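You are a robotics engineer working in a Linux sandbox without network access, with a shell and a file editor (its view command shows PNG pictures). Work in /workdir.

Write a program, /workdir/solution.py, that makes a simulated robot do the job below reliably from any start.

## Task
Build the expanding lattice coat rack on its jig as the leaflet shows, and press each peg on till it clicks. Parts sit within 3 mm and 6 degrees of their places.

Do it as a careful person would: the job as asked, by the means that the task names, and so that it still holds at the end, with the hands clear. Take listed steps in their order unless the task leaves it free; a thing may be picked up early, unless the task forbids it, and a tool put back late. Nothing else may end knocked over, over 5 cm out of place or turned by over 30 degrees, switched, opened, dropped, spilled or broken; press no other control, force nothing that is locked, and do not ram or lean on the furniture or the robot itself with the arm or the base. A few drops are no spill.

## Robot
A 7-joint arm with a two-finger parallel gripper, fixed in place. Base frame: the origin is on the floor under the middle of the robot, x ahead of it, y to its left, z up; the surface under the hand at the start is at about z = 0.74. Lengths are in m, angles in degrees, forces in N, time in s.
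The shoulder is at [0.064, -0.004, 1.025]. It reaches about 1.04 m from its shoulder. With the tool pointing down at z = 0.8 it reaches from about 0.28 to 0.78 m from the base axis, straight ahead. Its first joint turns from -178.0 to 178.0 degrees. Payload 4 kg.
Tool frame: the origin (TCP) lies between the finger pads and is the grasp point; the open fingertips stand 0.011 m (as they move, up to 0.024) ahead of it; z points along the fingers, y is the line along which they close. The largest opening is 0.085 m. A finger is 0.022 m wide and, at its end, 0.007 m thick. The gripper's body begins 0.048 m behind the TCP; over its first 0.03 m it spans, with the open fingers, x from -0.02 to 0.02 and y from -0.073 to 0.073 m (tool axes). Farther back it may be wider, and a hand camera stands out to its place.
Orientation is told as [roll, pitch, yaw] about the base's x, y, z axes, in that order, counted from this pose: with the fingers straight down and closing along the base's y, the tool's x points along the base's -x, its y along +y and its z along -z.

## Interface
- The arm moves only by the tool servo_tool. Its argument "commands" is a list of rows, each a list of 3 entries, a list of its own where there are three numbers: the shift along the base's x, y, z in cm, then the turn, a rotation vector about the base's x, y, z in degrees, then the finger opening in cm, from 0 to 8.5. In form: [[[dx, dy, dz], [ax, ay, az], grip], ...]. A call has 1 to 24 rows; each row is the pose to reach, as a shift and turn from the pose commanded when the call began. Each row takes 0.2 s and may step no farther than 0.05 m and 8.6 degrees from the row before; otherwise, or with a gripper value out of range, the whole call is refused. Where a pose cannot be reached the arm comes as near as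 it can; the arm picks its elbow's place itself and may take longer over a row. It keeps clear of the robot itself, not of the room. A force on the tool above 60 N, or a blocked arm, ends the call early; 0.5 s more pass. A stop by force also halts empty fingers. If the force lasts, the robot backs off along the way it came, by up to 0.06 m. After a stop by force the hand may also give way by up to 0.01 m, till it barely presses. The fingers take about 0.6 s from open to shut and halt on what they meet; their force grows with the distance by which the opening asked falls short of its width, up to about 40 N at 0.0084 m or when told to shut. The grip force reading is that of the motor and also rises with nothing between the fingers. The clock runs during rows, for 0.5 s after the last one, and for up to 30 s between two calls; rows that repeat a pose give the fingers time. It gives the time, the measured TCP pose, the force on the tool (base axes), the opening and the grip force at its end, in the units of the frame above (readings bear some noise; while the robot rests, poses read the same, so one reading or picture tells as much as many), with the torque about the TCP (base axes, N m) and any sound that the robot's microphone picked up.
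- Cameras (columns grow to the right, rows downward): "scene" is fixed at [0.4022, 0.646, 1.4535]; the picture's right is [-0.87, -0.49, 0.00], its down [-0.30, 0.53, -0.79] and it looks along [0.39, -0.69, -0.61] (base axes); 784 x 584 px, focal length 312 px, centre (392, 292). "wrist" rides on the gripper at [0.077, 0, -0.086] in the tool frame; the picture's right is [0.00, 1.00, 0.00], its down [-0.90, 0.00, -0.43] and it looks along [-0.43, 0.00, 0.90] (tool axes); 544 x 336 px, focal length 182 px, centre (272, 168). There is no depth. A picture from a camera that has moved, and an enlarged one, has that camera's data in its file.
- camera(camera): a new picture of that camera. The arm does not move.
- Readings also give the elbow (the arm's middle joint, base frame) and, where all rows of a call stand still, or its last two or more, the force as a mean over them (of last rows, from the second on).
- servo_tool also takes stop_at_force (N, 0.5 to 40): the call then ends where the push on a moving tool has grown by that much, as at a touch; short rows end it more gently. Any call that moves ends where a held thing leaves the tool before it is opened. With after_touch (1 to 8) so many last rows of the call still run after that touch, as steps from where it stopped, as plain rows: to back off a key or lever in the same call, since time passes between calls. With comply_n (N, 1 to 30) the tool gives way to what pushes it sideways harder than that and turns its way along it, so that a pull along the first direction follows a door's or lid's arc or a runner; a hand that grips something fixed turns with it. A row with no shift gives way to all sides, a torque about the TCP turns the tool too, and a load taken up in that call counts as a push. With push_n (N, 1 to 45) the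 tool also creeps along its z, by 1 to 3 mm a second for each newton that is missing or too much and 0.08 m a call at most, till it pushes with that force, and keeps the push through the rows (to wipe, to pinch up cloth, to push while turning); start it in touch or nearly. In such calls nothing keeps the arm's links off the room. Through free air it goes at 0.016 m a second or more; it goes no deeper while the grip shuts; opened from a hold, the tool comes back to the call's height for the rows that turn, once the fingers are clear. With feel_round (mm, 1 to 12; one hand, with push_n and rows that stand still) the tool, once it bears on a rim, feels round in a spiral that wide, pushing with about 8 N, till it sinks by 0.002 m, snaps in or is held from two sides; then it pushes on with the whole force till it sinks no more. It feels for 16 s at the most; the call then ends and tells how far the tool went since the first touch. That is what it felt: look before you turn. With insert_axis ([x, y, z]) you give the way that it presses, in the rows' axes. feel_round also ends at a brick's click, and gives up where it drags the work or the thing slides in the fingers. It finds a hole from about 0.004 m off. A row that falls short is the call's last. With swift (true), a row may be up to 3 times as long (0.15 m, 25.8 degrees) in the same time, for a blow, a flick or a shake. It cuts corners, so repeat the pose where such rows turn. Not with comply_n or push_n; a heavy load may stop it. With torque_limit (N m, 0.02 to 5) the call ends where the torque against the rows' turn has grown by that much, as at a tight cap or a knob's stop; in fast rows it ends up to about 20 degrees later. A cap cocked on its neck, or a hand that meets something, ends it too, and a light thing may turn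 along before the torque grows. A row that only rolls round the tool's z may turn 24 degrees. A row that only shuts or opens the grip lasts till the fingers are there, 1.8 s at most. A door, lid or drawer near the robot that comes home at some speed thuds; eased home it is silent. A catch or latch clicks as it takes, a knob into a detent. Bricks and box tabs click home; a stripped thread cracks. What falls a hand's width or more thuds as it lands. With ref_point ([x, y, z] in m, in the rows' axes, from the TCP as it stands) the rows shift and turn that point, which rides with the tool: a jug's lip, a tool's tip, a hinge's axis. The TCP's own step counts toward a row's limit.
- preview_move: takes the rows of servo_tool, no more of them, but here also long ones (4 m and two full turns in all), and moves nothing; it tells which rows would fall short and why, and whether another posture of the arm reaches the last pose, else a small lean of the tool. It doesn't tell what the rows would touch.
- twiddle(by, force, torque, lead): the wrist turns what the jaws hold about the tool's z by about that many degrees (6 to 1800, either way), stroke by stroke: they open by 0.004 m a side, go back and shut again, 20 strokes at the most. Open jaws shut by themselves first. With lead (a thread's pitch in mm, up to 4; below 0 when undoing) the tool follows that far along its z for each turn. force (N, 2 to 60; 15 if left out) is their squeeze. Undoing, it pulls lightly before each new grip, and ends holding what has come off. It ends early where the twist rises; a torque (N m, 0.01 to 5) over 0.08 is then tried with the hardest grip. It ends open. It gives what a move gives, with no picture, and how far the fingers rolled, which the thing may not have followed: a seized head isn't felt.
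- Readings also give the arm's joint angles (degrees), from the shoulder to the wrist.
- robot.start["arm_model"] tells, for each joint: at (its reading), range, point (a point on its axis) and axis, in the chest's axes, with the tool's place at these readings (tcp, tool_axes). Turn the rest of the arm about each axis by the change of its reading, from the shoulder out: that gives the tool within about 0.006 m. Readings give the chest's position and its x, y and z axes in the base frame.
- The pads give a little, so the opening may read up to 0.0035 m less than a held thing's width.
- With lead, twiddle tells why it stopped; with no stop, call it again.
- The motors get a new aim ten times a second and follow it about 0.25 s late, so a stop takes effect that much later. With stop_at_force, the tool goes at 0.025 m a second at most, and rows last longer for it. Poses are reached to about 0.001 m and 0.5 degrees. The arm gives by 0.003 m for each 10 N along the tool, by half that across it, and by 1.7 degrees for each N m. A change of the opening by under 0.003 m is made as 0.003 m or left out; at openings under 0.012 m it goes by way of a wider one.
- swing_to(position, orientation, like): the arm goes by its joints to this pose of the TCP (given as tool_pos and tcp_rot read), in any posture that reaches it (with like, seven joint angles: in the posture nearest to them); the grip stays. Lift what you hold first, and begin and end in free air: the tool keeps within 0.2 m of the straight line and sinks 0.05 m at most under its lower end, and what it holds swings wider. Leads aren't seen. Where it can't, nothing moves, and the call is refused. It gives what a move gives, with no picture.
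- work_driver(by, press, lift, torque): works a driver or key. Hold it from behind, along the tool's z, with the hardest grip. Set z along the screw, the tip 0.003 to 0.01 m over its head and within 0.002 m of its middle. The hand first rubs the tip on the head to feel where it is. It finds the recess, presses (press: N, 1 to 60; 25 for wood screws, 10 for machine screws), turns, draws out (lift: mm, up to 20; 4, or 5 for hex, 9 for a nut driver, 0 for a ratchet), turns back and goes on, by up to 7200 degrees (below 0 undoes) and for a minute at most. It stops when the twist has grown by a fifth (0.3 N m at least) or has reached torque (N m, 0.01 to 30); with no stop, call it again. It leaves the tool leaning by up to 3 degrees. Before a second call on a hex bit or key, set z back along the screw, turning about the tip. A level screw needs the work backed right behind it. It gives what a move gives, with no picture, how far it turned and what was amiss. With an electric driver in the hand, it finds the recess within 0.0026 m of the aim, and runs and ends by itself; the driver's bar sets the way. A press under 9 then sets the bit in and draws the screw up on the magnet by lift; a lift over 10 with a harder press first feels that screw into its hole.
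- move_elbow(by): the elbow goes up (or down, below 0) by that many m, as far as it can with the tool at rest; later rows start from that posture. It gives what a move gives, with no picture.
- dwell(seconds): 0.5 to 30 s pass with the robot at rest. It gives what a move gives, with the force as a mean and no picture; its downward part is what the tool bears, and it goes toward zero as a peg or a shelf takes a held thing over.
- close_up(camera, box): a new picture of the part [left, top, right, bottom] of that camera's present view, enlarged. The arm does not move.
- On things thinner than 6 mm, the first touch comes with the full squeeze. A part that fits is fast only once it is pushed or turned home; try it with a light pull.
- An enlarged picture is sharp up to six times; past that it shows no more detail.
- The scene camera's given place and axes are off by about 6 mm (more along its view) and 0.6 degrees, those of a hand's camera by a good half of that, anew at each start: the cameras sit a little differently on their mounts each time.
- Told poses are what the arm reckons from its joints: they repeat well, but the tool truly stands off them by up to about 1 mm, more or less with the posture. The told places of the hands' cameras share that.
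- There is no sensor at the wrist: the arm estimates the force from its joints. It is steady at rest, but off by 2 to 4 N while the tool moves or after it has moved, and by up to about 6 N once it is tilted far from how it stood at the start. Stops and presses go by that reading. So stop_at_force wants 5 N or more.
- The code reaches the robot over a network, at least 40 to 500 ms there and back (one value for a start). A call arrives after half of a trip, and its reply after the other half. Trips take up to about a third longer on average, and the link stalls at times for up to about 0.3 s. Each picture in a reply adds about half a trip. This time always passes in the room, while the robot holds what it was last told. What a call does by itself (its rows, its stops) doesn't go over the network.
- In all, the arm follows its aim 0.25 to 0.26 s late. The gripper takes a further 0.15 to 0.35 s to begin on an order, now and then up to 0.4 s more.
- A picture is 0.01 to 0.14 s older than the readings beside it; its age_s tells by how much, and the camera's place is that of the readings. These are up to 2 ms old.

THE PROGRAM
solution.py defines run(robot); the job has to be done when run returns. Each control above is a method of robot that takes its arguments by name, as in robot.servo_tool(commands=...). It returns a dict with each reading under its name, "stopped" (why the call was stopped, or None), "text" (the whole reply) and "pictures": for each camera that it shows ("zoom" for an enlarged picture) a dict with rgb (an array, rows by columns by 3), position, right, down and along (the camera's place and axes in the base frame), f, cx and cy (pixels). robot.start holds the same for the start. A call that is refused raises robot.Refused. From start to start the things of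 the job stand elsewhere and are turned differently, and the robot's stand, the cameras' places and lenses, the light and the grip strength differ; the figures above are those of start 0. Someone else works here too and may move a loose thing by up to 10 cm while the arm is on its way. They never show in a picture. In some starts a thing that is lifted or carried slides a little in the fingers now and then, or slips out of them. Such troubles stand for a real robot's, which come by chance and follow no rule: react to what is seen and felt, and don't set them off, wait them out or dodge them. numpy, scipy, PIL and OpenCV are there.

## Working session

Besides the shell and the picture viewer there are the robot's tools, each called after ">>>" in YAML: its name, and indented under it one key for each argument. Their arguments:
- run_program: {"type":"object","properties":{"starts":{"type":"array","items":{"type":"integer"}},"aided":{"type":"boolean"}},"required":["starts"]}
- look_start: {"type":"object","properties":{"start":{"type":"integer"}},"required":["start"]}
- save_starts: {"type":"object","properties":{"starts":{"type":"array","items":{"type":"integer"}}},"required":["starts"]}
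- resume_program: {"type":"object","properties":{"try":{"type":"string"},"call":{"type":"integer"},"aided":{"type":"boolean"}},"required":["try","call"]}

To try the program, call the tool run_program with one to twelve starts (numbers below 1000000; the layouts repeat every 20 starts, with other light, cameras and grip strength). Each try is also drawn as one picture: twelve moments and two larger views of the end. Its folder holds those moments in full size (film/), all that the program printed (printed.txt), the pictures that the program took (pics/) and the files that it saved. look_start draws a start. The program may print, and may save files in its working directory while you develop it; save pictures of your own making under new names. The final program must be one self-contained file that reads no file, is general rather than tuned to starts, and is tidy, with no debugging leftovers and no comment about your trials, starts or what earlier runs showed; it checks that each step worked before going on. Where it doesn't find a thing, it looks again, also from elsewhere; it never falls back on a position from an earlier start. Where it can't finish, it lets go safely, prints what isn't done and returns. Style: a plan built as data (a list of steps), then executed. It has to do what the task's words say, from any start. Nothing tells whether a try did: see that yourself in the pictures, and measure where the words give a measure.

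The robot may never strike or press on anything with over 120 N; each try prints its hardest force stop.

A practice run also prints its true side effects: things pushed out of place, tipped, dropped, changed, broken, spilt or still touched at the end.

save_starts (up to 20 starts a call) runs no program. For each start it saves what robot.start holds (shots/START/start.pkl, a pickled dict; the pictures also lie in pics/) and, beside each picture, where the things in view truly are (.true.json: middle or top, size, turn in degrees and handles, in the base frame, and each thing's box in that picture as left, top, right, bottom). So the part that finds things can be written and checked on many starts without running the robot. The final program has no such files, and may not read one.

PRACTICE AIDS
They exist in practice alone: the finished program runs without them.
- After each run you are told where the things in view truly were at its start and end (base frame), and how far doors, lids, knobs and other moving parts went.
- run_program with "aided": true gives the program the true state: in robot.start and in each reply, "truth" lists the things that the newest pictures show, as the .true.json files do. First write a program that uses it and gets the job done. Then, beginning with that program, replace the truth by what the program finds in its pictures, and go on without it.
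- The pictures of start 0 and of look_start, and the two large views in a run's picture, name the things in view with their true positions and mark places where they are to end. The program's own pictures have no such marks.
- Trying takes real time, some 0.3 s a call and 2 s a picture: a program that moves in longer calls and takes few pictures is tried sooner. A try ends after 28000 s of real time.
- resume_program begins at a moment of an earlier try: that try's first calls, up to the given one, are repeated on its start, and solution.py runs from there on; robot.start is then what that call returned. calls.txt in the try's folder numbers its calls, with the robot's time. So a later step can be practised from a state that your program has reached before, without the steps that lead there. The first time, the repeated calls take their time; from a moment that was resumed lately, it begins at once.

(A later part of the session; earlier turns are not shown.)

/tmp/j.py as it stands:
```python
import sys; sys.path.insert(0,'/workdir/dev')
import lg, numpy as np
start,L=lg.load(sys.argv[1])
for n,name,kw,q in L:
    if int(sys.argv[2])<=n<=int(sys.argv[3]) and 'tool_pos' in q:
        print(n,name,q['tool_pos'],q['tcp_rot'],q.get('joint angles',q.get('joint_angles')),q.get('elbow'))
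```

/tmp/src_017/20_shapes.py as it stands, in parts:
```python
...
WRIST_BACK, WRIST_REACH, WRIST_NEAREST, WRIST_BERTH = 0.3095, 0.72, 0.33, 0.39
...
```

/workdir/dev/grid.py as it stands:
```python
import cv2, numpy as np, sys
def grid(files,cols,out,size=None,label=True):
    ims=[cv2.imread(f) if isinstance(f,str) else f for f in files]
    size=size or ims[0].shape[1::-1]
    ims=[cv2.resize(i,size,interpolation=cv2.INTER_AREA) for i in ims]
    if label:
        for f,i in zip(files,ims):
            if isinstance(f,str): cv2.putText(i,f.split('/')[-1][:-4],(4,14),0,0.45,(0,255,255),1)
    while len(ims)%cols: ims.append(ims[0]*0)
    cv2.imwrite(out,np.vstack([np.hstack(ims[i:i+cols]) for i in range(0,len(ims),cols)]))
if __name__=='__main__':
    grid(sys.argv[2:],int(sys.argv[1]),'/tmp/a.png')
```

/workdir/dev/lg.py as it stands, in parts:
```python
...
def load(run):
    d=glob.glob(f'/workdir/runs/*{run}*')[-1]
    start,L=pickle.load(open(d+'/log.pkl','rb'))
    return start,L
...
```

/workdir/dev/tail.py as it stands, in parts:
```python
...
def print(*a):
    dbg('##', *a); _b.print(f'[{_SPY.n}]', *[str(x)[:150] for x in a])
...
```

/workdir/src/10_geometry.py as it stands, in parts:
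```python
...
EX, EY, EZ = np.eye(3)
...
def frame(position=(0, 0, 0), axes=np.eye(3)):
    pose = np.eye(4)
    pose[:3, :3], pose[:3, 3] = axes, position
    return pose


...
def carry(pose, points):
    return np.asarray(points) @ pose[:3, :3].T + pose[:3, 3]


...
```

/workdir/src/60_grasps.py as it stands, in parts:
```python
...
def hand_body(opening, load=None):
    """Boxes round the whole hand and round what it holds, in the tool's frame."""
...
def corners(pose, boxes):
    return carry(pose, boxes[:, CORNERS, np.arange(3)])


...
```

View /tmp/a.png

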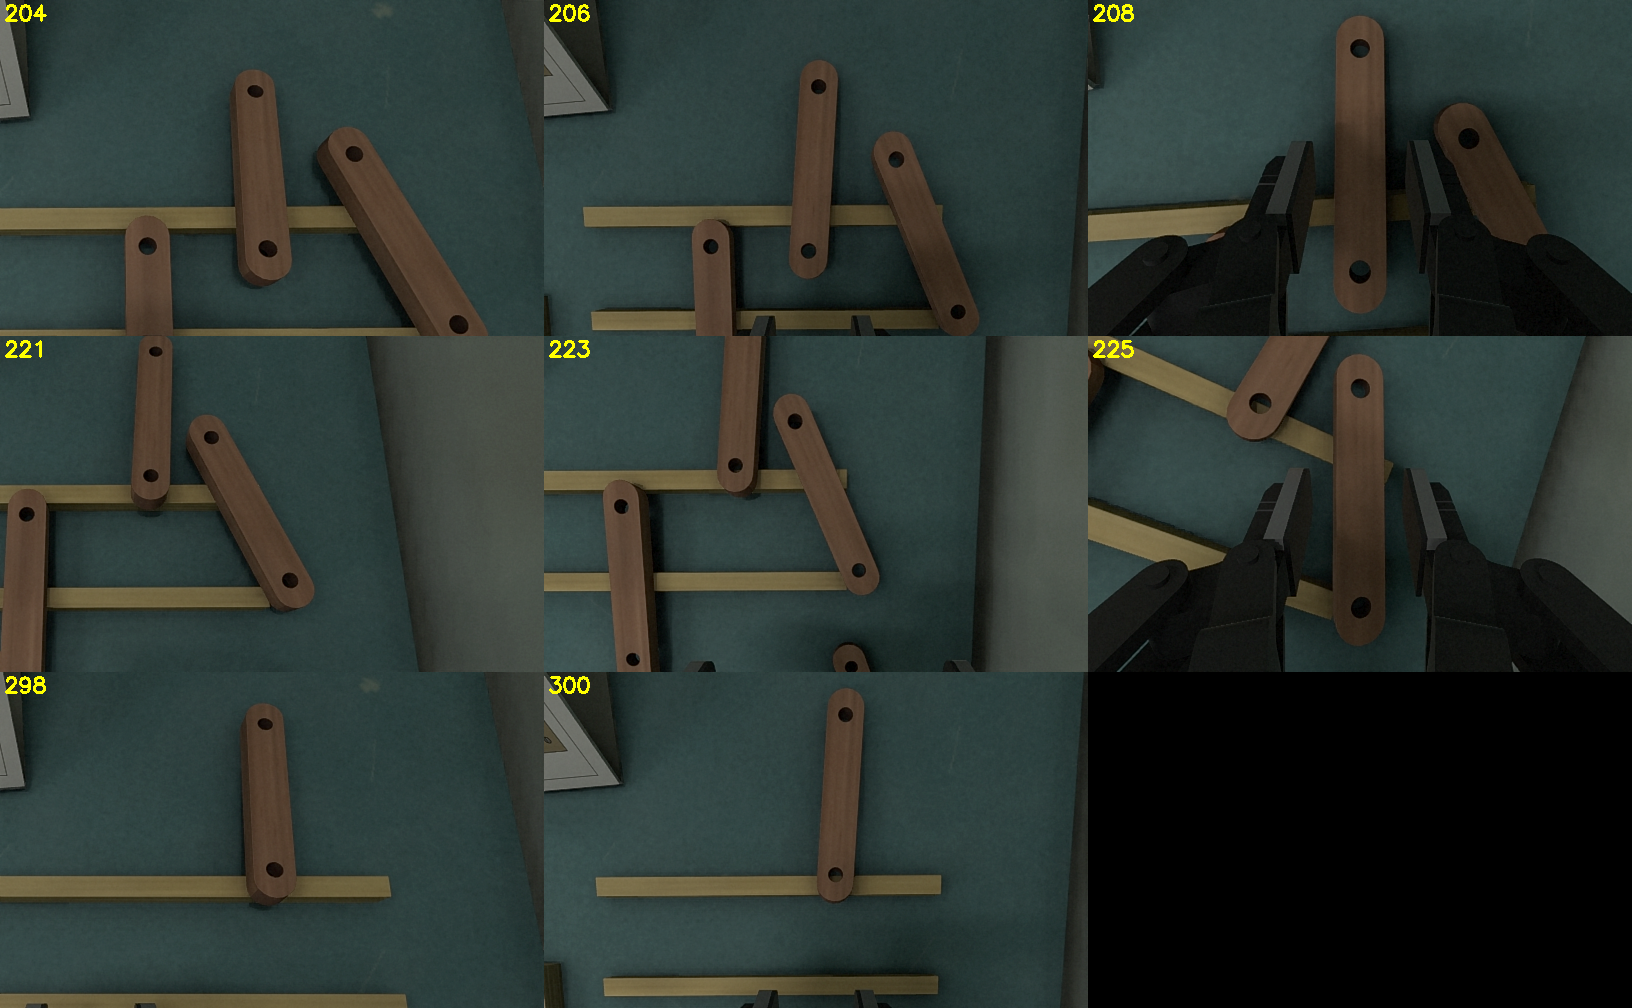

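```bash
cd /workdir && awk -F'[][ ]' '$2>=384 && $2<=512' runs/018_start4/dbg.txt | grep -v -E "in place" | cut -c1-170; python dev/lg.py calls 018_start4 410 416 | cut -c1-200; python /tmp/j.py 018_start4 410 416; python dev/lg.py pics 018_start4 408 410 412 423 425 438 
```

```text
[387 669s] fit the short slat at right - far right 
[391 676s]   located short slat [ 770.6 -452.   782.5   53.5  -28.    16.6] 0 0.1 0.0
[391 676s] ## Trying to fit the short slat at right - far right: the short slat isn't where it was.
[391 676s] fit the short slat at right - far right upset
[397 697s]   spotted short slat False [ 829.3 -505.7  742.   -11.1    4.1    6.8] 0 0.99 1.0 False
[397 697s] fit the short slat at right - far right 
[401 707s]   located short slat [ 829.4 -503.5  745.4   -0.    -0.1    7.9] 0 1.0 0.98
[401 707s]   drag [ 822.1 -499.1  774.8  180.   -45.   -31.3] [ 757.2 -472.7  774.8  180.   -45.   -31.3]
[404 715s]   touched [0.1 0.2 0.7 0.  0.3 0.4] [-3.3  0.5  1.8]
[405 719s]   dragged [ 0.4 -2.4  1.5  0.2  0.6  0.4] [ 1.3 -0.4  1.7]
[406 721s] fit the short slat at right - far right 
[410 726s]   located short slat [ 788.2 -488.5  745.    -0.4   -0.3    8.3] 0 1.0 0.97
[410 726s]   grasp [ 781.2 -486.5  770.2  170.9  -39.9   14.1] held [ -10.8    0.    22.9 -173.4  -40.     0. ] 28.01
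[413 731s]   still [ 0.1  0.8 -0.  -0.   0.  -0. ] 0.87
[416 736s] ## Trying to fit the short slat at right - far right: the fingers met something beside the short slat.
[416 736s] fit the short slat at right - far right upset
[420 741s] fit the short slat at right - far right 
[424 748s]   located short slat [ 788.3 -488.5  745.    -0.4   -0.3    8.3] 0 1.0 0.97
[424 748s]   grasp [ 769.4 -488.2  770.2  170.8  -40.    14.2] held [  -1.6    0.    30.7 -173.4  -40.     0. ] 28.0
[426 752s]   still [ 0.3  0.4 -0.1 -0.   0.  -0. ] 0.86
[429 757s] ## Trying to fit the short slat at right - far right: the fingers met something beside the short slat.
[429 757s] fit the short slat at right - far right upset
[433 761s] fit the short slat at right - far right 
[437 769s]   located short slat [ 788.4 -488.4  745.2   -0.3   -0.2    8.2] 0 1.0 0.97
[437 769s]   grasp [ 757.7 -489.8  770.1  170.9  -39.9   14.1] held [   7.6    0.    38.4 -173.3  -40.     0. ] 26.01
[439 773s]   still [ 0.   0.4 -0.1  0.   0.  -0. ] 0.87
[442 778s] ## Trying to fit the short slat at right - far right: the fingers met something beside the short slat.
[442 778s] fit the short slat at right - far right upset
[446 781s] fit the short slat at right - far right 
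[450 789s]   located short slat [ 788.2 -488.4  745.2   -0.2   -0.1    8.2] 0 1.0 0.97
[450 789s]   drag [ 781.  -483.9  774.9  180.   -45.   -31.8] [ 716.  -457.9  774.9  180.   -45.   -31.8]
[453 797s]   touched [-0.1 -0.3  0.7  0.  -0.2  0.1] [-3.3 -0.5  1.9]
[454 801s]   dragged [-0.5  0.4  1.3  0.  -0.1  0.1] [-0.7  2.  -0.9]
[455 803s] fit the short slat at right - far right 
[459 808s]   located short slat [ 746.8 -468.2  756.    48.8   -0.2    8.2] 0 0.31 0.0
[459 808s]   located short slat [ 734.7 -441.2  744.8   96.7   -3.4  -89.9] 0 0.51 0.07
[459 808s] ## Trying to fit the short slat at right - far right: the short slat isn't where it was.
[459 808s] fit the short slat at right - far right upset
[465 835s]   spotted short slat False [ 783.1 -484.9  753.5   -5.1  -11.5    9.6] 0 1.0 1.0 False
[465 835s] fit the short slat at right - far right 
[469 844s]   located short slat [ 781.6 -486.   745.1   -0.5   -0.2    8.2] 0 1.0 0.98
[469 844s]   grasp [ 743.3 -488.4  770.9  171.9  -30.    12.3] held [  20.4    0.    41.  -173.5  -30.     0. ] 27.99
[471 848s]   still [ 0.1  0.5 -0.1 -0.   0.  -0. ] 0.85
[474 853s] ## Trying to fit the short slat at right - far right: the fingers met something beside the short slat.
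[474 853s] fit the short slat at right - far right upset
[478 856s] fit the short slat at right - far right 
[482 864s]   located short slat [ 781.8 -486.1  745.    -0.5   -0.4    8.3] 0 1.0 0.98
[482 864s]   grasp [ 818.2 -477.9  769.2  169.1  -49.9   16.6] held [ -41.7    0.   -13.8 -173.5  -50.     0. ] 27.99
[484 869s]   still [-0.2  0.8 -0.  -0.   0.  -0. ] 0.87
[487 874s]   gripped 22.4 [ 0.3 -0.1  0.1 -0.  -0.1 -0.1]
[493 886s]   as held [ 1.3 -0.1 -1.9 -0.2  0.4  0.4] 0.88
[493 886s]   in hand [ 1.3 -0.1 -1.9 -0.2  0.4  0.4] 0.88 22.4
[493 886s]   put down [449.8  12.3 772.6 180.  -50.3  90. ] [449.6 -23.9 747.3   6.3   0.   90.4]
[497 893s] fit the short slat at right - far right 
[501 900s]   located short slat [449.3 -24.3 745.3   2.1   0.1  90.2] 0 1.0 0.98
[501 900s]   grasp [449.3 -24.3 765.8 180.   -0.1 -89.8] held [  0.    0.   19.7 180.    0.    0. ] 32.0
[503 905s]   still [ 0.  -0.2 -0.  -0.   0.  -0. ] 0.98
[506 910s]   gripped 22.0 [ 0.3  0.1 -0.4 -0.1 -0.2 -0.1]
[510 919s]   as held [ 0.8  1.  -0.8 -0.   0.2  0. ] 0.94
[510 919s]   in hand [ 0.8  1.  -0.8 -0.   0.2  0. ] 0.94 22.0
[512 924s]   down [ 0.7  0.3 -0.5  0.3  0.2 -0.1] [-1.4  0.4  2.8]
410 close_up
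411 servo_tool 4 {} [ 89.6 -43.4 -46.7] [0.7811, -0.4833, 0.7949] [9.1, 39.9, -166.0] [-1.3, 4.3, -0.7] 0.0276 0.0  
412 servo_tool 3 {} [ 0.  0. -5.] [0.7817, -0.4843, 0.7934] [9.9, 39.9, -165.8] [-2.5, 7.1, 2.1] 0.028 0.1  
413 close_up
414 servo_tool 2 {} [ -0.6  -1.3 -15.2] [0.7816, -0.484, 0.7786] [9.7, 40.0, -165.7] [-3.2, 7.8, 3.9] 0.028 0.3  
415 servo_tool 2 {'stop_at_force': 12} [ 0.1 -1.  -8. ] [0.7824, -0.4843, 0.7743] [10.0, 39.8, -165.9] [-3.1, 3.2, 1.2] 0.028 0.0 stopped in row 2: the force on the tool changed by as much a 
416 servo_tool 2 {} [-1.5  0.2 15.9] [0.7815, -0.4832, 0.7885] [8.8, 39.8, -166.0] [-1.9, 2.7, -3.3] 0.0276 0.1  
411 servo_tool [0.7811, -0.4833, 0.7949] [9.1, 39.9, -166.0] [-50.1, 79.7, -34.7, 30.0, 4.5, 44.1, 60.2] [0.3202, -0.3209, 1.1039]
412 servo_tool [0.7817, -0.4843, 0.7934] [9.9, 39.9, -165.8] [-50.1, 79.4, -34.3, 31.0, 4.7, 42.7, 59.9] [0.3199, -0.321, 1.1061]
414 servo_tool [0.7816, -0.484, 0.7786] [9.7, 40.0, -165.7] [-50.2, 80.9, -34.7, 30.5, 4.5, 42.2, 60.9] [0.3209, -0.3228, 1.095]
415 servo_tool [0.7824, -0.4843, 0.7743] [10.0, 39.8, -165.9] [-50.0, 81.0, -34.3, 30.7, 4.6, 41.4, 60.5] [0.3219, -0.322, 1.094]
416 servo_tool [0.7815, -0.4832, 0.7885] [8.8, 39.8, -166.0] [-49.9, 80.5, -34.6, 29.0, 4.3, 44.5, 60.5] [0.322, -0.3209, 1.0978]
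```

View /tmp/a.png

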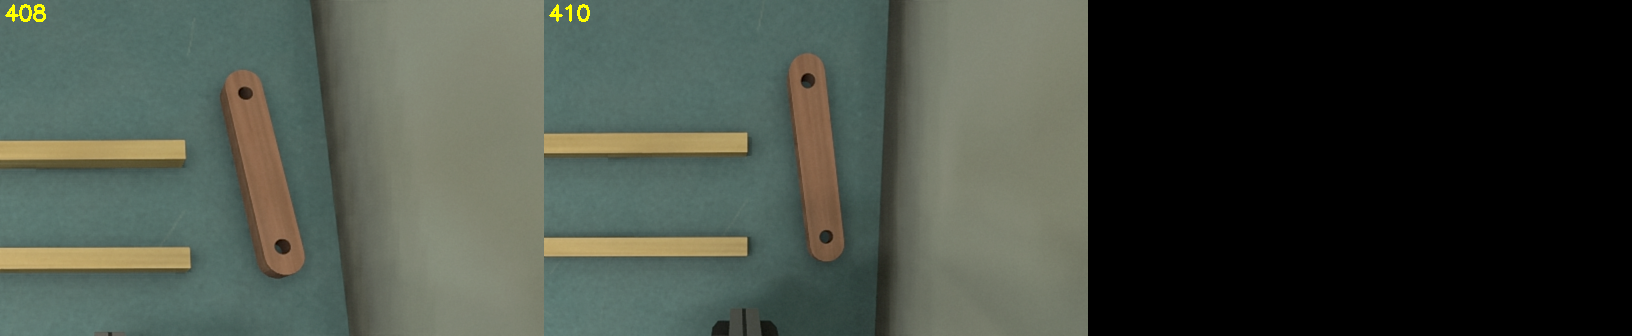

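```bash
cd /workdir && cat > /tmp/w.py <<'E'
exec(open('/workdir/dev/off.py').read())
import glob
rows=[]
for run in sorted(glob.glob('/workdir/runs/01[78]_*')):
    start,L=lg.load(run.split('/')[-1]) if run[-2]=='t' and False else __import__('pickle').load(open(run+'/log.pkl','rb'))
    for n,name,kw,q in L:
        if 'tool_pos' in q:
            hand=frame(q['tool_pos'],Rotation.from_euler('xyz',q['tcp_rot'],degrees=True).as_matrix()@np.diag([-1.,1,-1]))
            w=carry(hand,-WRIST_BACK*EZ)
            c=corners(hand,hand_body(q['width']))[...,1].min(1)
            if w[1]<-.47 or c.min()<-.545:
                print(run[-11:],n,'tcp',np.round(hand[:3,3]*1000),'wr',np.round(w*1000),'body',np.round(c.min()*1000),c.argmin(),'F',q['force'],(q['stopped'] or '')[:50], np.round(q['joint angles'][4:]))
E
python /tmp/w.py | awk 'NR<=400' | grep -v "^017_start4 [3-9]" | cut -c1-200 | head -90
```

```text
/017_start4 280 tcp [ 765. -449.  809.] wr [ 565. -503. 1038.] body -562.0 10 F [-1.0, 2.6, -1.6] stopped in row 5: the arm was blocked; the command [-15.  55.  70.]
/017_start4 289 tcp [ 766. -449.  810.] wr [ 567. -503. 1041.] body -562.0 10 F [-2.0, 3.3, 1.0] stopped in row 5: the arm was blocked; the command [-18.  56.  70.]
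/017_start4 298 tcp [ 774. -447.  814.] wr [ 568. -504. 1039.] body -564.0 10 F [-2.9, 2.6, -2.5] stopped in row 6: the arm was blocked; the command [-20.  56.  73.]
/017_start4 307 tcp [ 776. -444.  813.] wr [ 568. -504. 1035.] body -564.0 10 F [-2.4, 2.7, 2.8] stopped in row 6: the arm was blocked; the command [-22.  56.  75.]
/017_start4 316 tcp [ 764. -449.  810.] wr [ 566. -503. 1042.] body -563.0 10 F [-2.8, 3.9, 0.3] stopped in row 5: the arm was blocked; the command [-22.  57.  72.]
/017_start4 325 tcp [ 778. -444.  813.] wr [ 569. -504. 1034.] body -564.0 10 F [-2.4, 3.0, -0.1] stopped in row 6: the arm was blocked; the command [-24.  57.  75.]
/017_start4 334 tcp [ 777. -444.  816.] wr [ 567. -504. 1035.] body -565.0 10 F [-3.1, 1.6, 0.9] stopped in row 6: the arm was blocked; the command [-24.  56.  76.]
/017_start4 343 tcp [ 779. -443.  816.] wr [ 570. -504. 1036.] body -564.0 10 F [-3.3, 3.5, -0.6] stopped in row 6: the arm was blocked; the command [-25.  57.  75.]
/017_start4 352 tcp [ 776. -433.  813.] wr [ 568. -492. 1034.] body -552.0 10 F [-1.9, 3.5, -1.6] stopped in row 6: the arm was blocked; the command [-26.  53.  76.]
/017_start4 361 tcp [ 773. -445.  813.] wr [ 567. -504. 1037.] body -563.0 10 F [-2.1, 3.0, 2.4] stopped in row 6: the arm was blocked; the command [-26.  57.  74.]
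/017_start4 370 tcp [ 770. -448.  811.] wr [ 566. -504. 1037.] body -564.0 10 F [1.6, 4.3, -0.7] stopped in row 6: the arm was blocked; the command [-25.  56.  74.]
/017_start4 379 tcp [ 769. -448.  809.] wr [ 568. -504. 1037.] body -563.0 10 F [-1.0, 1.5, -0.7] stopped in row 6: the arm was blocked; the command [-24.  57.  73.]
/017_start5 256 tcp [ 644. -482.  845.] wr [ 566. -482. 1144.] body -555.0 3 F [1.4, 0.7, 0.4]  [-4. 71. 44.]
/017_start5 258 tcp [ 723. -476.  794.] wr [ 598. -446. 1076.] body -548.0 3 F [0.4, 1.2, 0.4]  [-8. 52. 31.]
/017_start5 259 tcp [ 724. -476.  790.] wr [ 598. -447. 1071.] body -549.0 3 F [1.3, 0.2, 2.1]  [-8. 52. 31.]
/017_start5 261 tcp [ 724. -476.  777.] wr [ 598. -447. 1058.] body -549.0 3 F [0.6, 1.0, 1.5]  [-8. 50. 31.]
/017_start5 262 tcp [ 724. -476.  769.] wr [ 598. -447. 1051.] body -549.0 3 F [1.8, 0.7, 3.0]  [-8. 50. 31.]
/017_start5 263 tcp [ 724. -476.  770.] wr [ 598. -447. 1051.] body -549.0 3 F [2.0, 0.7, 3.1]  [-8. 50. 31.]
/017_start5 264 tcp [ 723. -476.  781.] wr [ 598. -446. 1062.] body -548.0 3 F [0.9, -0.1, -0.1]  [-8. 51. 31.]
/017_start5 265 tcp [ 724. -476.  872.] wr [ 598. -447. 1153.] body -549.0 3 F [1.3, 0.5, -1.9]  [-8. 61. 29.]
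018_start10 279 tcp [ 601. -476.  792.] wr [ 574. -486. 1101.] body -555.0 3 F [-0.5, 2.6, 0.0]  [ 7. 77. 61.]
018_start10 280 tcp [ 601. -476.  787.] wr [ 574. -486. 1095.] body -555.0 3 F [0.0, 1.9, 1.8]  [ 7. 76. 61.]
018_start10 282 tcp [ 602. -474.  774.] wr [ 576. -481. 1082.] body -552.0 3 F [-0.4, 1.4, 2.0]  [ 8. 74. 60.]
018_start10 283 tcp [ 601. -474.  766.] wr [ 575. -481. 1074.] body -551.0 3 F [-1.4, 1.2, 2.1]  [ 8. 73. 60.]
018_start10 284 tcp [ 601. -474.  766.] wr [ 577. -483. 1075.] body -553.0 3 F [-0.3, 0.8, 1.6]  [ 8. 74. 60.]
018_start10 285 tcp [ 601. -474.  778.] wr [ 577. -482. 1087.] body -552.0 3 F [0.0, 0.6, -0.1]  [ 8. 75. 60.]
018_start10 286 tcp [ 602. -475.  833.] wr [ 577. -482. 1142.] body -553.0 3 F [0.3, 1.3, 0.0]  [ 7. 82. 60.]
018_start13 247 tcp [ 768. -427.  798.] wr [ 596. -472. 1051.] body -532.0 10 F [1.7, 2.1, 2.1]  [-0. 57. 60.]
018_start13 249 tcp [ 768. -427.  786.] wr [ 596. -472. 1039.] body -532.0 10 F [-0.3, 0.5, 2.6]  [-1. 56. 61.]
018_start13 250 tcp [ 768. -427.  778.] wr [ 595. -472. 1031.] body -531.0 10 F [0.2, 2.4, 0.9]  [-1. 56. 61.]
018_start13 251 tcp [ 767. -427.  778.] wr [ 595. -472. 1031.] body -531.0 10 F [0.0, 2.3, 1.1]  [-1. 56. 61.]
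018_start13 252 tcp [ 768. -427.  790.] wr [ 596. -472. 1044.] body -531.0 10 F [0.7, 2.1, -1.6]  [-1. 57. 61.]
018_start13 253 tcp [ 768. -428.  889.] wr [ 596. -473. 1143.] body -532.0 10 F [2.0, -0.7, 0.6]  [-1. 68. 57.]
/018_start4 402 tcp [ 822. -499.  800.] wr [ 634. -385. 1018.] body -559.0 3 F [-2.0, 0.4, -1.7]  [-1. 21.  4.]
/018_start4 403 tcp [ 822. -499.  780.] wr [ 634. -385.  998.] body -559.0 3 F [-4.1, 2.3, -1.1]  [-1. 20.  4.]
/018_start4 404 tcp [ 822. -500.  774.] wr [ 634. -385.  992.] body -559.0 3 F [-3.3, 0.5, 1.8]  [-1. 19.  4.]
/018_start4 411 tcp [ 781. -483.  795.] wr [ 579. -483. 1029.] body -559.0 3 F [-1.3, 4.3, -0.7]  [ 4. 44. 60.]
/018_start4 412 tcp [ 782. -484.  793.] wr [ 579. -481. 1027.] body -559.0 3 F [-2.5, 7.1, 2.1]  [ 5. 43. 60.]
/018_start4 414 tcp [ 782. -484.  779.] wr [ 579. -482. 1012.] body -559.0 3 F [-3.2, 7.8, 3.9]  [ 4. 42. 61.]
/018_start4 415 tcp [ 782. -484.  774.] wr [ 580. -480. 1008.] body -559.0 3 F [-3.1, 3.2, 1.2] stopped in row 2: the force on the tool changed by [ 5. 41. 60.]
/018_start4 416 tcp [ 782. -483.  788.] wr [ 580. -485. 1023.] body -559.0 3 F [-1.9, 2.7, -3.3]  [ 4. 44. 60.]
/018_start4 425 tcp [ 770. -484.  789.] wr [ 568. -482. 1023.] body -559.0 3 F [-3.9, 4.1, 1.5]  [ 1. 41. 62.]
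/018_start4 427 tcp [ 772. -484.  782.] wr [ 569. -480. 1016.] body -559.0 3 F [-3.7, 9.5, 4.8]  [ 1. 40. 63.]
/018_start4 428 tcp [ 772. -485.  780.] wr [ 569. -478. 1013.] body -560.0 3 F [-2.2, 2.6, -0.5] stopped in row 2: the force on the tool changed by [ 2. 38. 62.]
/018_start4 429 tcp [ 770. -483.  788.] wr [ 567. -485. 1022.] body -559.0 3 F [-2.5, 5.8, -2.1]  [ 1. 41. 63.]
/018_start4 438 tcp [ 760. -484.  790.] wr [ 557. -482. 1025.] body -559.0 3 F [-1.5, 6.4, 0.6]  [-2. 39. 64.]
/018_start4 440 tcp [ 760. -485.  782.] wr [ 559. -480. 1017.] body -560.0 3 F [-4.9, 14.1, 7.1]  [-1. 38. 64.]
/018_start4 441 tcp [ 760. -486.  781.] wr [ 559. -478. 1016.] body -560.0 3 F [-2.7, 1.9, -0.4] stopped in row 2: the force on the tool changed by [-1. 37. 64.]
/018_start4 442 tcp [ 758. -483.  787.] wr [ 555. -485. 1021.] body -559.0 3 F [-0.2, 4.3, -1.2]  [-2. 40. 65.]
/018_start4 458 tcp [ 658. -469.  849.] wr [ 578. -471. 1148.] body -543.0 3 F [-1.5, 1.0, -0.3]  [ 8. 72. 39.]
/018_start4 464 tcp [ 576. -469.  995.] wr [ 523. -470. 1300.] body -547.0 2 F [0.2, 0.3, -1.9]  [ 7. 90. 41.]
/018_start4 470 tcp [ 743. -486.  790.] wr [ 586. -475. 1057.] body -560.0 3 F [-2.1, 2.6, 0.6]  [ 2. 51. 55.]
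/018_start4 472 tcp [ 744. -487.  781.] wr [ 585. -473. 1046.] body -561.0 3 F [-1.9, 5.5, 2.7]  [ 2. 49. 56.]
/018_start4 473 tcp [ 745. -487.  776.] wr [ 585. -472. 1041.] body -561.0 3 F [0.0, 3.4, 0.3] stopped in row 2: the force on the tool changed by [ 2. 48. 56.]
/018_start4 474 tcp [ 742. -485.  789.] wr [ 582. -478. 1054.] body -560.0 3 F [-1.2, 7.6, -3.2]  [ 1. 51. 56.]
/018_start4 483 tcp [ 818. -476.  789.] wr [ 579. -486.  985.] body -554.0 3 F [-2.1, 0.8, -0.1]  [-8. 38. 73.]
/018_start4 485 tcp [ 818. -476.  777.] wr [ 579. -486.  973.] body -555.0 3 F [-2.4, 1.4, 0.3]  [-8. 38. 74.]
/018_start4 486 tcp [ 819. -478.  769.] wr [ 579. -488.  965.] body -556.0 3 F [-3.0, 1.2, 0.2]  [-8. 38. 74.]
/018_start4 487 tcp [ 818. -478.  769.] wr [ 579. -488.  965.] body -556.0 3 F [-3.5, 1.4, 0.5]  [-8. 38. 74.]
/018_start4 488 tcp [ 818. -478.  782.] wr [ 580. -488.  978.] body -557.0 3 F [-2.0, 1.4, 0.1]  [-8. 39. 74.]
/018_start4 489 tcp [ 819. -478.  862.] wr [ 580. -488. 1059.] body -556.0 3 F [-2.2, 1.4, 0.7]  [-8. 43. 68.]
```

```bash
cd /workdir && cat > /tmp/w2.py <<'E'
exec(open('/workdir/dev/off.py').read())
start,L=lg.load('018_start4')
for n,name,kw,q in L:
    if n in (409,411,412,414,415,416,425,427,428,429,438,440,441,442,470,472,473,474,483,485,486):
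        hand=frame(q['tool_pos'],Rotation.from_euler('xyz',q['tcp_rot'],degrees=True).as_matrix()@np.diag([-1.,1,-1]))
        F=np.array(q['force']);T=np.array(q['wrist_torque'])
        print(n,F,T,'tool',hand[:3,:3].T@F,hand[:3,:3].T@T,'r',1000*hand[:3,:3].T@np.cross(F,T)/(F@F), q['elbow'])
print(L[414][3]['text'])
E
python /tmp/w2.py; python - <<'E'
import pickle
s=pickle.load(open('/workdir/shots/4/start.pkl','rb'))
print(s['arm_model'])
E
```

```text
409 [-1.5  1.5  0.4] [-0.36 -0.21  0.08] tool [-1.27 -1.5  -0.9 ] [-0.31  0.21 -0.2 ] r [ 104.72    5.07 -156.89] [0.3209, -0.282, 1.197]
411 [-1.3  4.3 -0.7] [-0.29 -0.37 -0.34] tool [-0.62 -4.49 -0.32] [-0.5   0.28  0.07] r [ -10.5     9.81 -117.68] [0.3202, -0.3209, 1.1039]
412 [-2.5  7.1  2.1] [-0.67 -0.2  -0.46] tool [ 0.82 -7.03 -3.31] [-0.83  0.05 -0.09] r [ 12.68  46.19 -95.08] [0.3199, -0.321, 1.1061]
414 [-3.2  7.8  3.9] [-0.79 -0.2  -0.4 ] tool [ 1.61 -7.6  -5.1 ] [-0.88  0.04 -0.21] r [ 20.98  56.04 -76.96] [0.3209, -0.3228, 1.095]
415 [-3.1  3.2  1.2] [-0.34 -0.32 -0.26] tool [-0.94 -3.39 -2.98] [-0.48  0.23 -0.02] r [ 36.19  66.26 -86.83] [0.3219, -0.322, 1.094]
416 [-1.9  2.7 -3.3] [-0.14 -0.45 -0.2 ] tool [-3.03 -3.31  1.28] [-0.32  0.4   0.06] r [ -32.36  -10.43 -103.42] [0.322, -0.3209, 1.0978]
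425 [-3.9  4.1  1.5] [-0.55 -0.37 -0.2 ] tool [-1.19 -4.37 -3.71] [-0.61  0.26 -0.21] r [ 54.83  58.51 -86.42] [0.3111, -0.3249, 1.116]
427 [-3.7  9.5  4.8] [-0.93 -0.3  -0.61] tool [ 2.2  -9.18 -6.16] [-1.14  0.08 -0.15] r [ 14.43  57.83 -80.99] [0.3131, -0.325, 1.1109]
428 [-2.2  2.6 -0.5] [-0.24 -0.44 -0.27] tool [-1.44 -2.92 -1.13] [-0.44  0.36  0.06] r [  20.33   48.44 -151.47] [0.3131, -0.3251, 1.112]
429 [-2.5  5.8 -2.1] [-0.39 -0.57 -0.48] tool [-2.09 -6.32 -0.03] [-0.71  0.44  0.1 ] r [ -14.38    5.37 -121.82] [0.311, -0.3258, 1.1119]
438 [-1.5  6.4  0.6] [-0.58 -0.24 -0.4 ] tool [ 0.5  -6.41 -1.48] [-0.73  0.1  -0.07] r [  14.39   25.74 -106.83] [0.3039, -0.327, 1.1278]
440 [-4.9 14.1  7.1] [-1.41 -0.34 -0.8 ] tool [  3.63 -13.5   -8.82] [-1.63  0.02 -0.3 ] r [ 15.75  56.56 -80.15] [0.3062, -0.327, 1.1241]
441 [-2.7  1.9 -0.4] [-0.25 -0.3  -0.14] tool [-1.89 -2.28 -1.5 ] [-0.34  0.24 -0.05] r [  42.69   37.23 -110.18] [0.3062, -0.3263, 1.1252]
442 [-0.2  4.3 -1.2] [-0.32 -0.32 -0.1 ] tool [-0.12 -4.39  0.8 ] [-0.36  0.26 -0.14] r [ 19.74 -15.39 -81.04] [0.3019, -0.3299, 1.1239]
470 [-2.1  2.6  0.6] [-0.18 -0.41 -0.04] tool [-1.03 -2.77 -1.67] [-0.25  0.37 -0.04] r [ 64.26  31.86 -92.58] [0.3349, -0.3009, 1.1298]
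472 [-1.9  5.5  2.7] [-0.57 -0.26 -0.22] tool [ 0.79 -5.29 -3.54] [-0.64  0.14 -0.09] r [ 24.24  56.97 -79.74] [0.3339, -0.302, 1.128]
473 [0.  3.4 0.3] [-0.17 -0.18 -0.1 ] tool [ 0.8  -3.29 -0.41] [-0.23  0.14  0.01] r [  3.23   7.65 -54.9 ] [0.3341, -0.3032, 1.1261]
474 [-1.2  7.6 -3.2] [-0.58 -0.42 -0.51] tool [-1.25 -8.01  1.95] [-0.82  0.27  0.15] r [-24.53 -20.42 -99.78] [0.3308, -0.304, 1.1289]
483 [-2.1  0.8 -0.1] [-0.07 -0.32 -0.11] tool [-1.23 -1.1  -1.53] [-0.19  0.29  0.01] r [  87.02   57.82 -110.94] [0.3229, -0.325, 1.0721]
485 [-2.4  1.4  0.3] [-0.04 -0.34 -0.12] tool [-0.99 -1.68 -2.  ] [-0.18  0.31  0.03] r [ 72.93  50.27 -78.53] [0.3239, -0.3249, 1.062]
486 [-3.   1.2  0.2] [-0.15 -0.29 -0.12] tool [-1.48 -1.59 -2.4 ] [-0.24  0.25 -0.05] r [ 64.55  47.59 -71.12] [0.326, -0.3249, 1.0551]
time_s: 734.8
tool_pos: [0.7824, -0.4843, 0.7743]
tcp_rot: [10.0, 39.8, -165.9]
force: [-3.1, 3.2, 1.2]
wrist_torque: [-0.34, -0.32, -0.26]
width: 0.028
gripper_force: 0.0
joint angles: [-50.0, 81.0, -34.3, 30.7, 4.6, 41.4, 60.5]
elbow: [0.3219, -0.322, 1.094]
joints allow a turn about the tool's z of: [250.0, -120.0]
chest position: [0.0, 0.0, 1.0248]
chest axes: [[1.0, 0.0, 0.0], [0.0, 1.0, 0.0], [0.0, 0.0, 1.0]]
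stopped in row 2: the force on the tool changed by as much as was asked; the commanded pose now lies on the row's line, as far along as the tool got
{'at': [120.75, -45.27, 79.08, 91.27, 44.64, 96.8, 140.5], 'range': [[-175.0, 175.0], [-126.0, 126.0], [-175.0, 175.0], [2.0, 145.0], [-175.0, 175.0], [-117.0, 117.0], [-175.0, 175.0]], 'point': [[0.06, 0.0, -0.1284], [0.0646, 0.0027, 0.0], [0.1465, -0.1224, 0.1481], [0.2196, -0.2477, 0.3006], [0.3763, -0.1132, 0.3298], [0.4575, -0.0464, 0.3424], [0.4575, -0.0462, 0.1749]], 'axis': [[0.0, 0.0, 1.0], [-0.8594, -0.5113, 0.0], [-0.3632, 0.6106, -0.7038], [-0.5161, 0.4971, 0.6976], [-0.7675, -0.63, -0.1189], [-0.6345, 0.7729, -0.0001], [-0.0005, -0.0002, 1.0]], 'slides': [False, False, False, False, False, False, False], 'tcp': [0.4575, -0.0462, 0.0329], 'tool_axes': [[-1.0, 0.0021, -0.0005], [0.0021, 1.0, 0.0002], [0.0005, 0.0002, -1.0]]}
```

```bash
cd /workdir && ls runs/018_start4/ runs/018_start4/film | head -40
```

```text
runs/018_start4/:
calls.txt
dbg.txt
film
film.png
log.pkl
pics
printed.txt
snap.pkl
solution.py

runs/018_start4/film:
00_0s.png
01_35s.png
02_121s.png
03_171s.png
04_238s.png
05_329s.png
06_502s.png
07_692s.png
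08_921s.png
09_1078s.png
10_1264s.png
11_1470s.png
```

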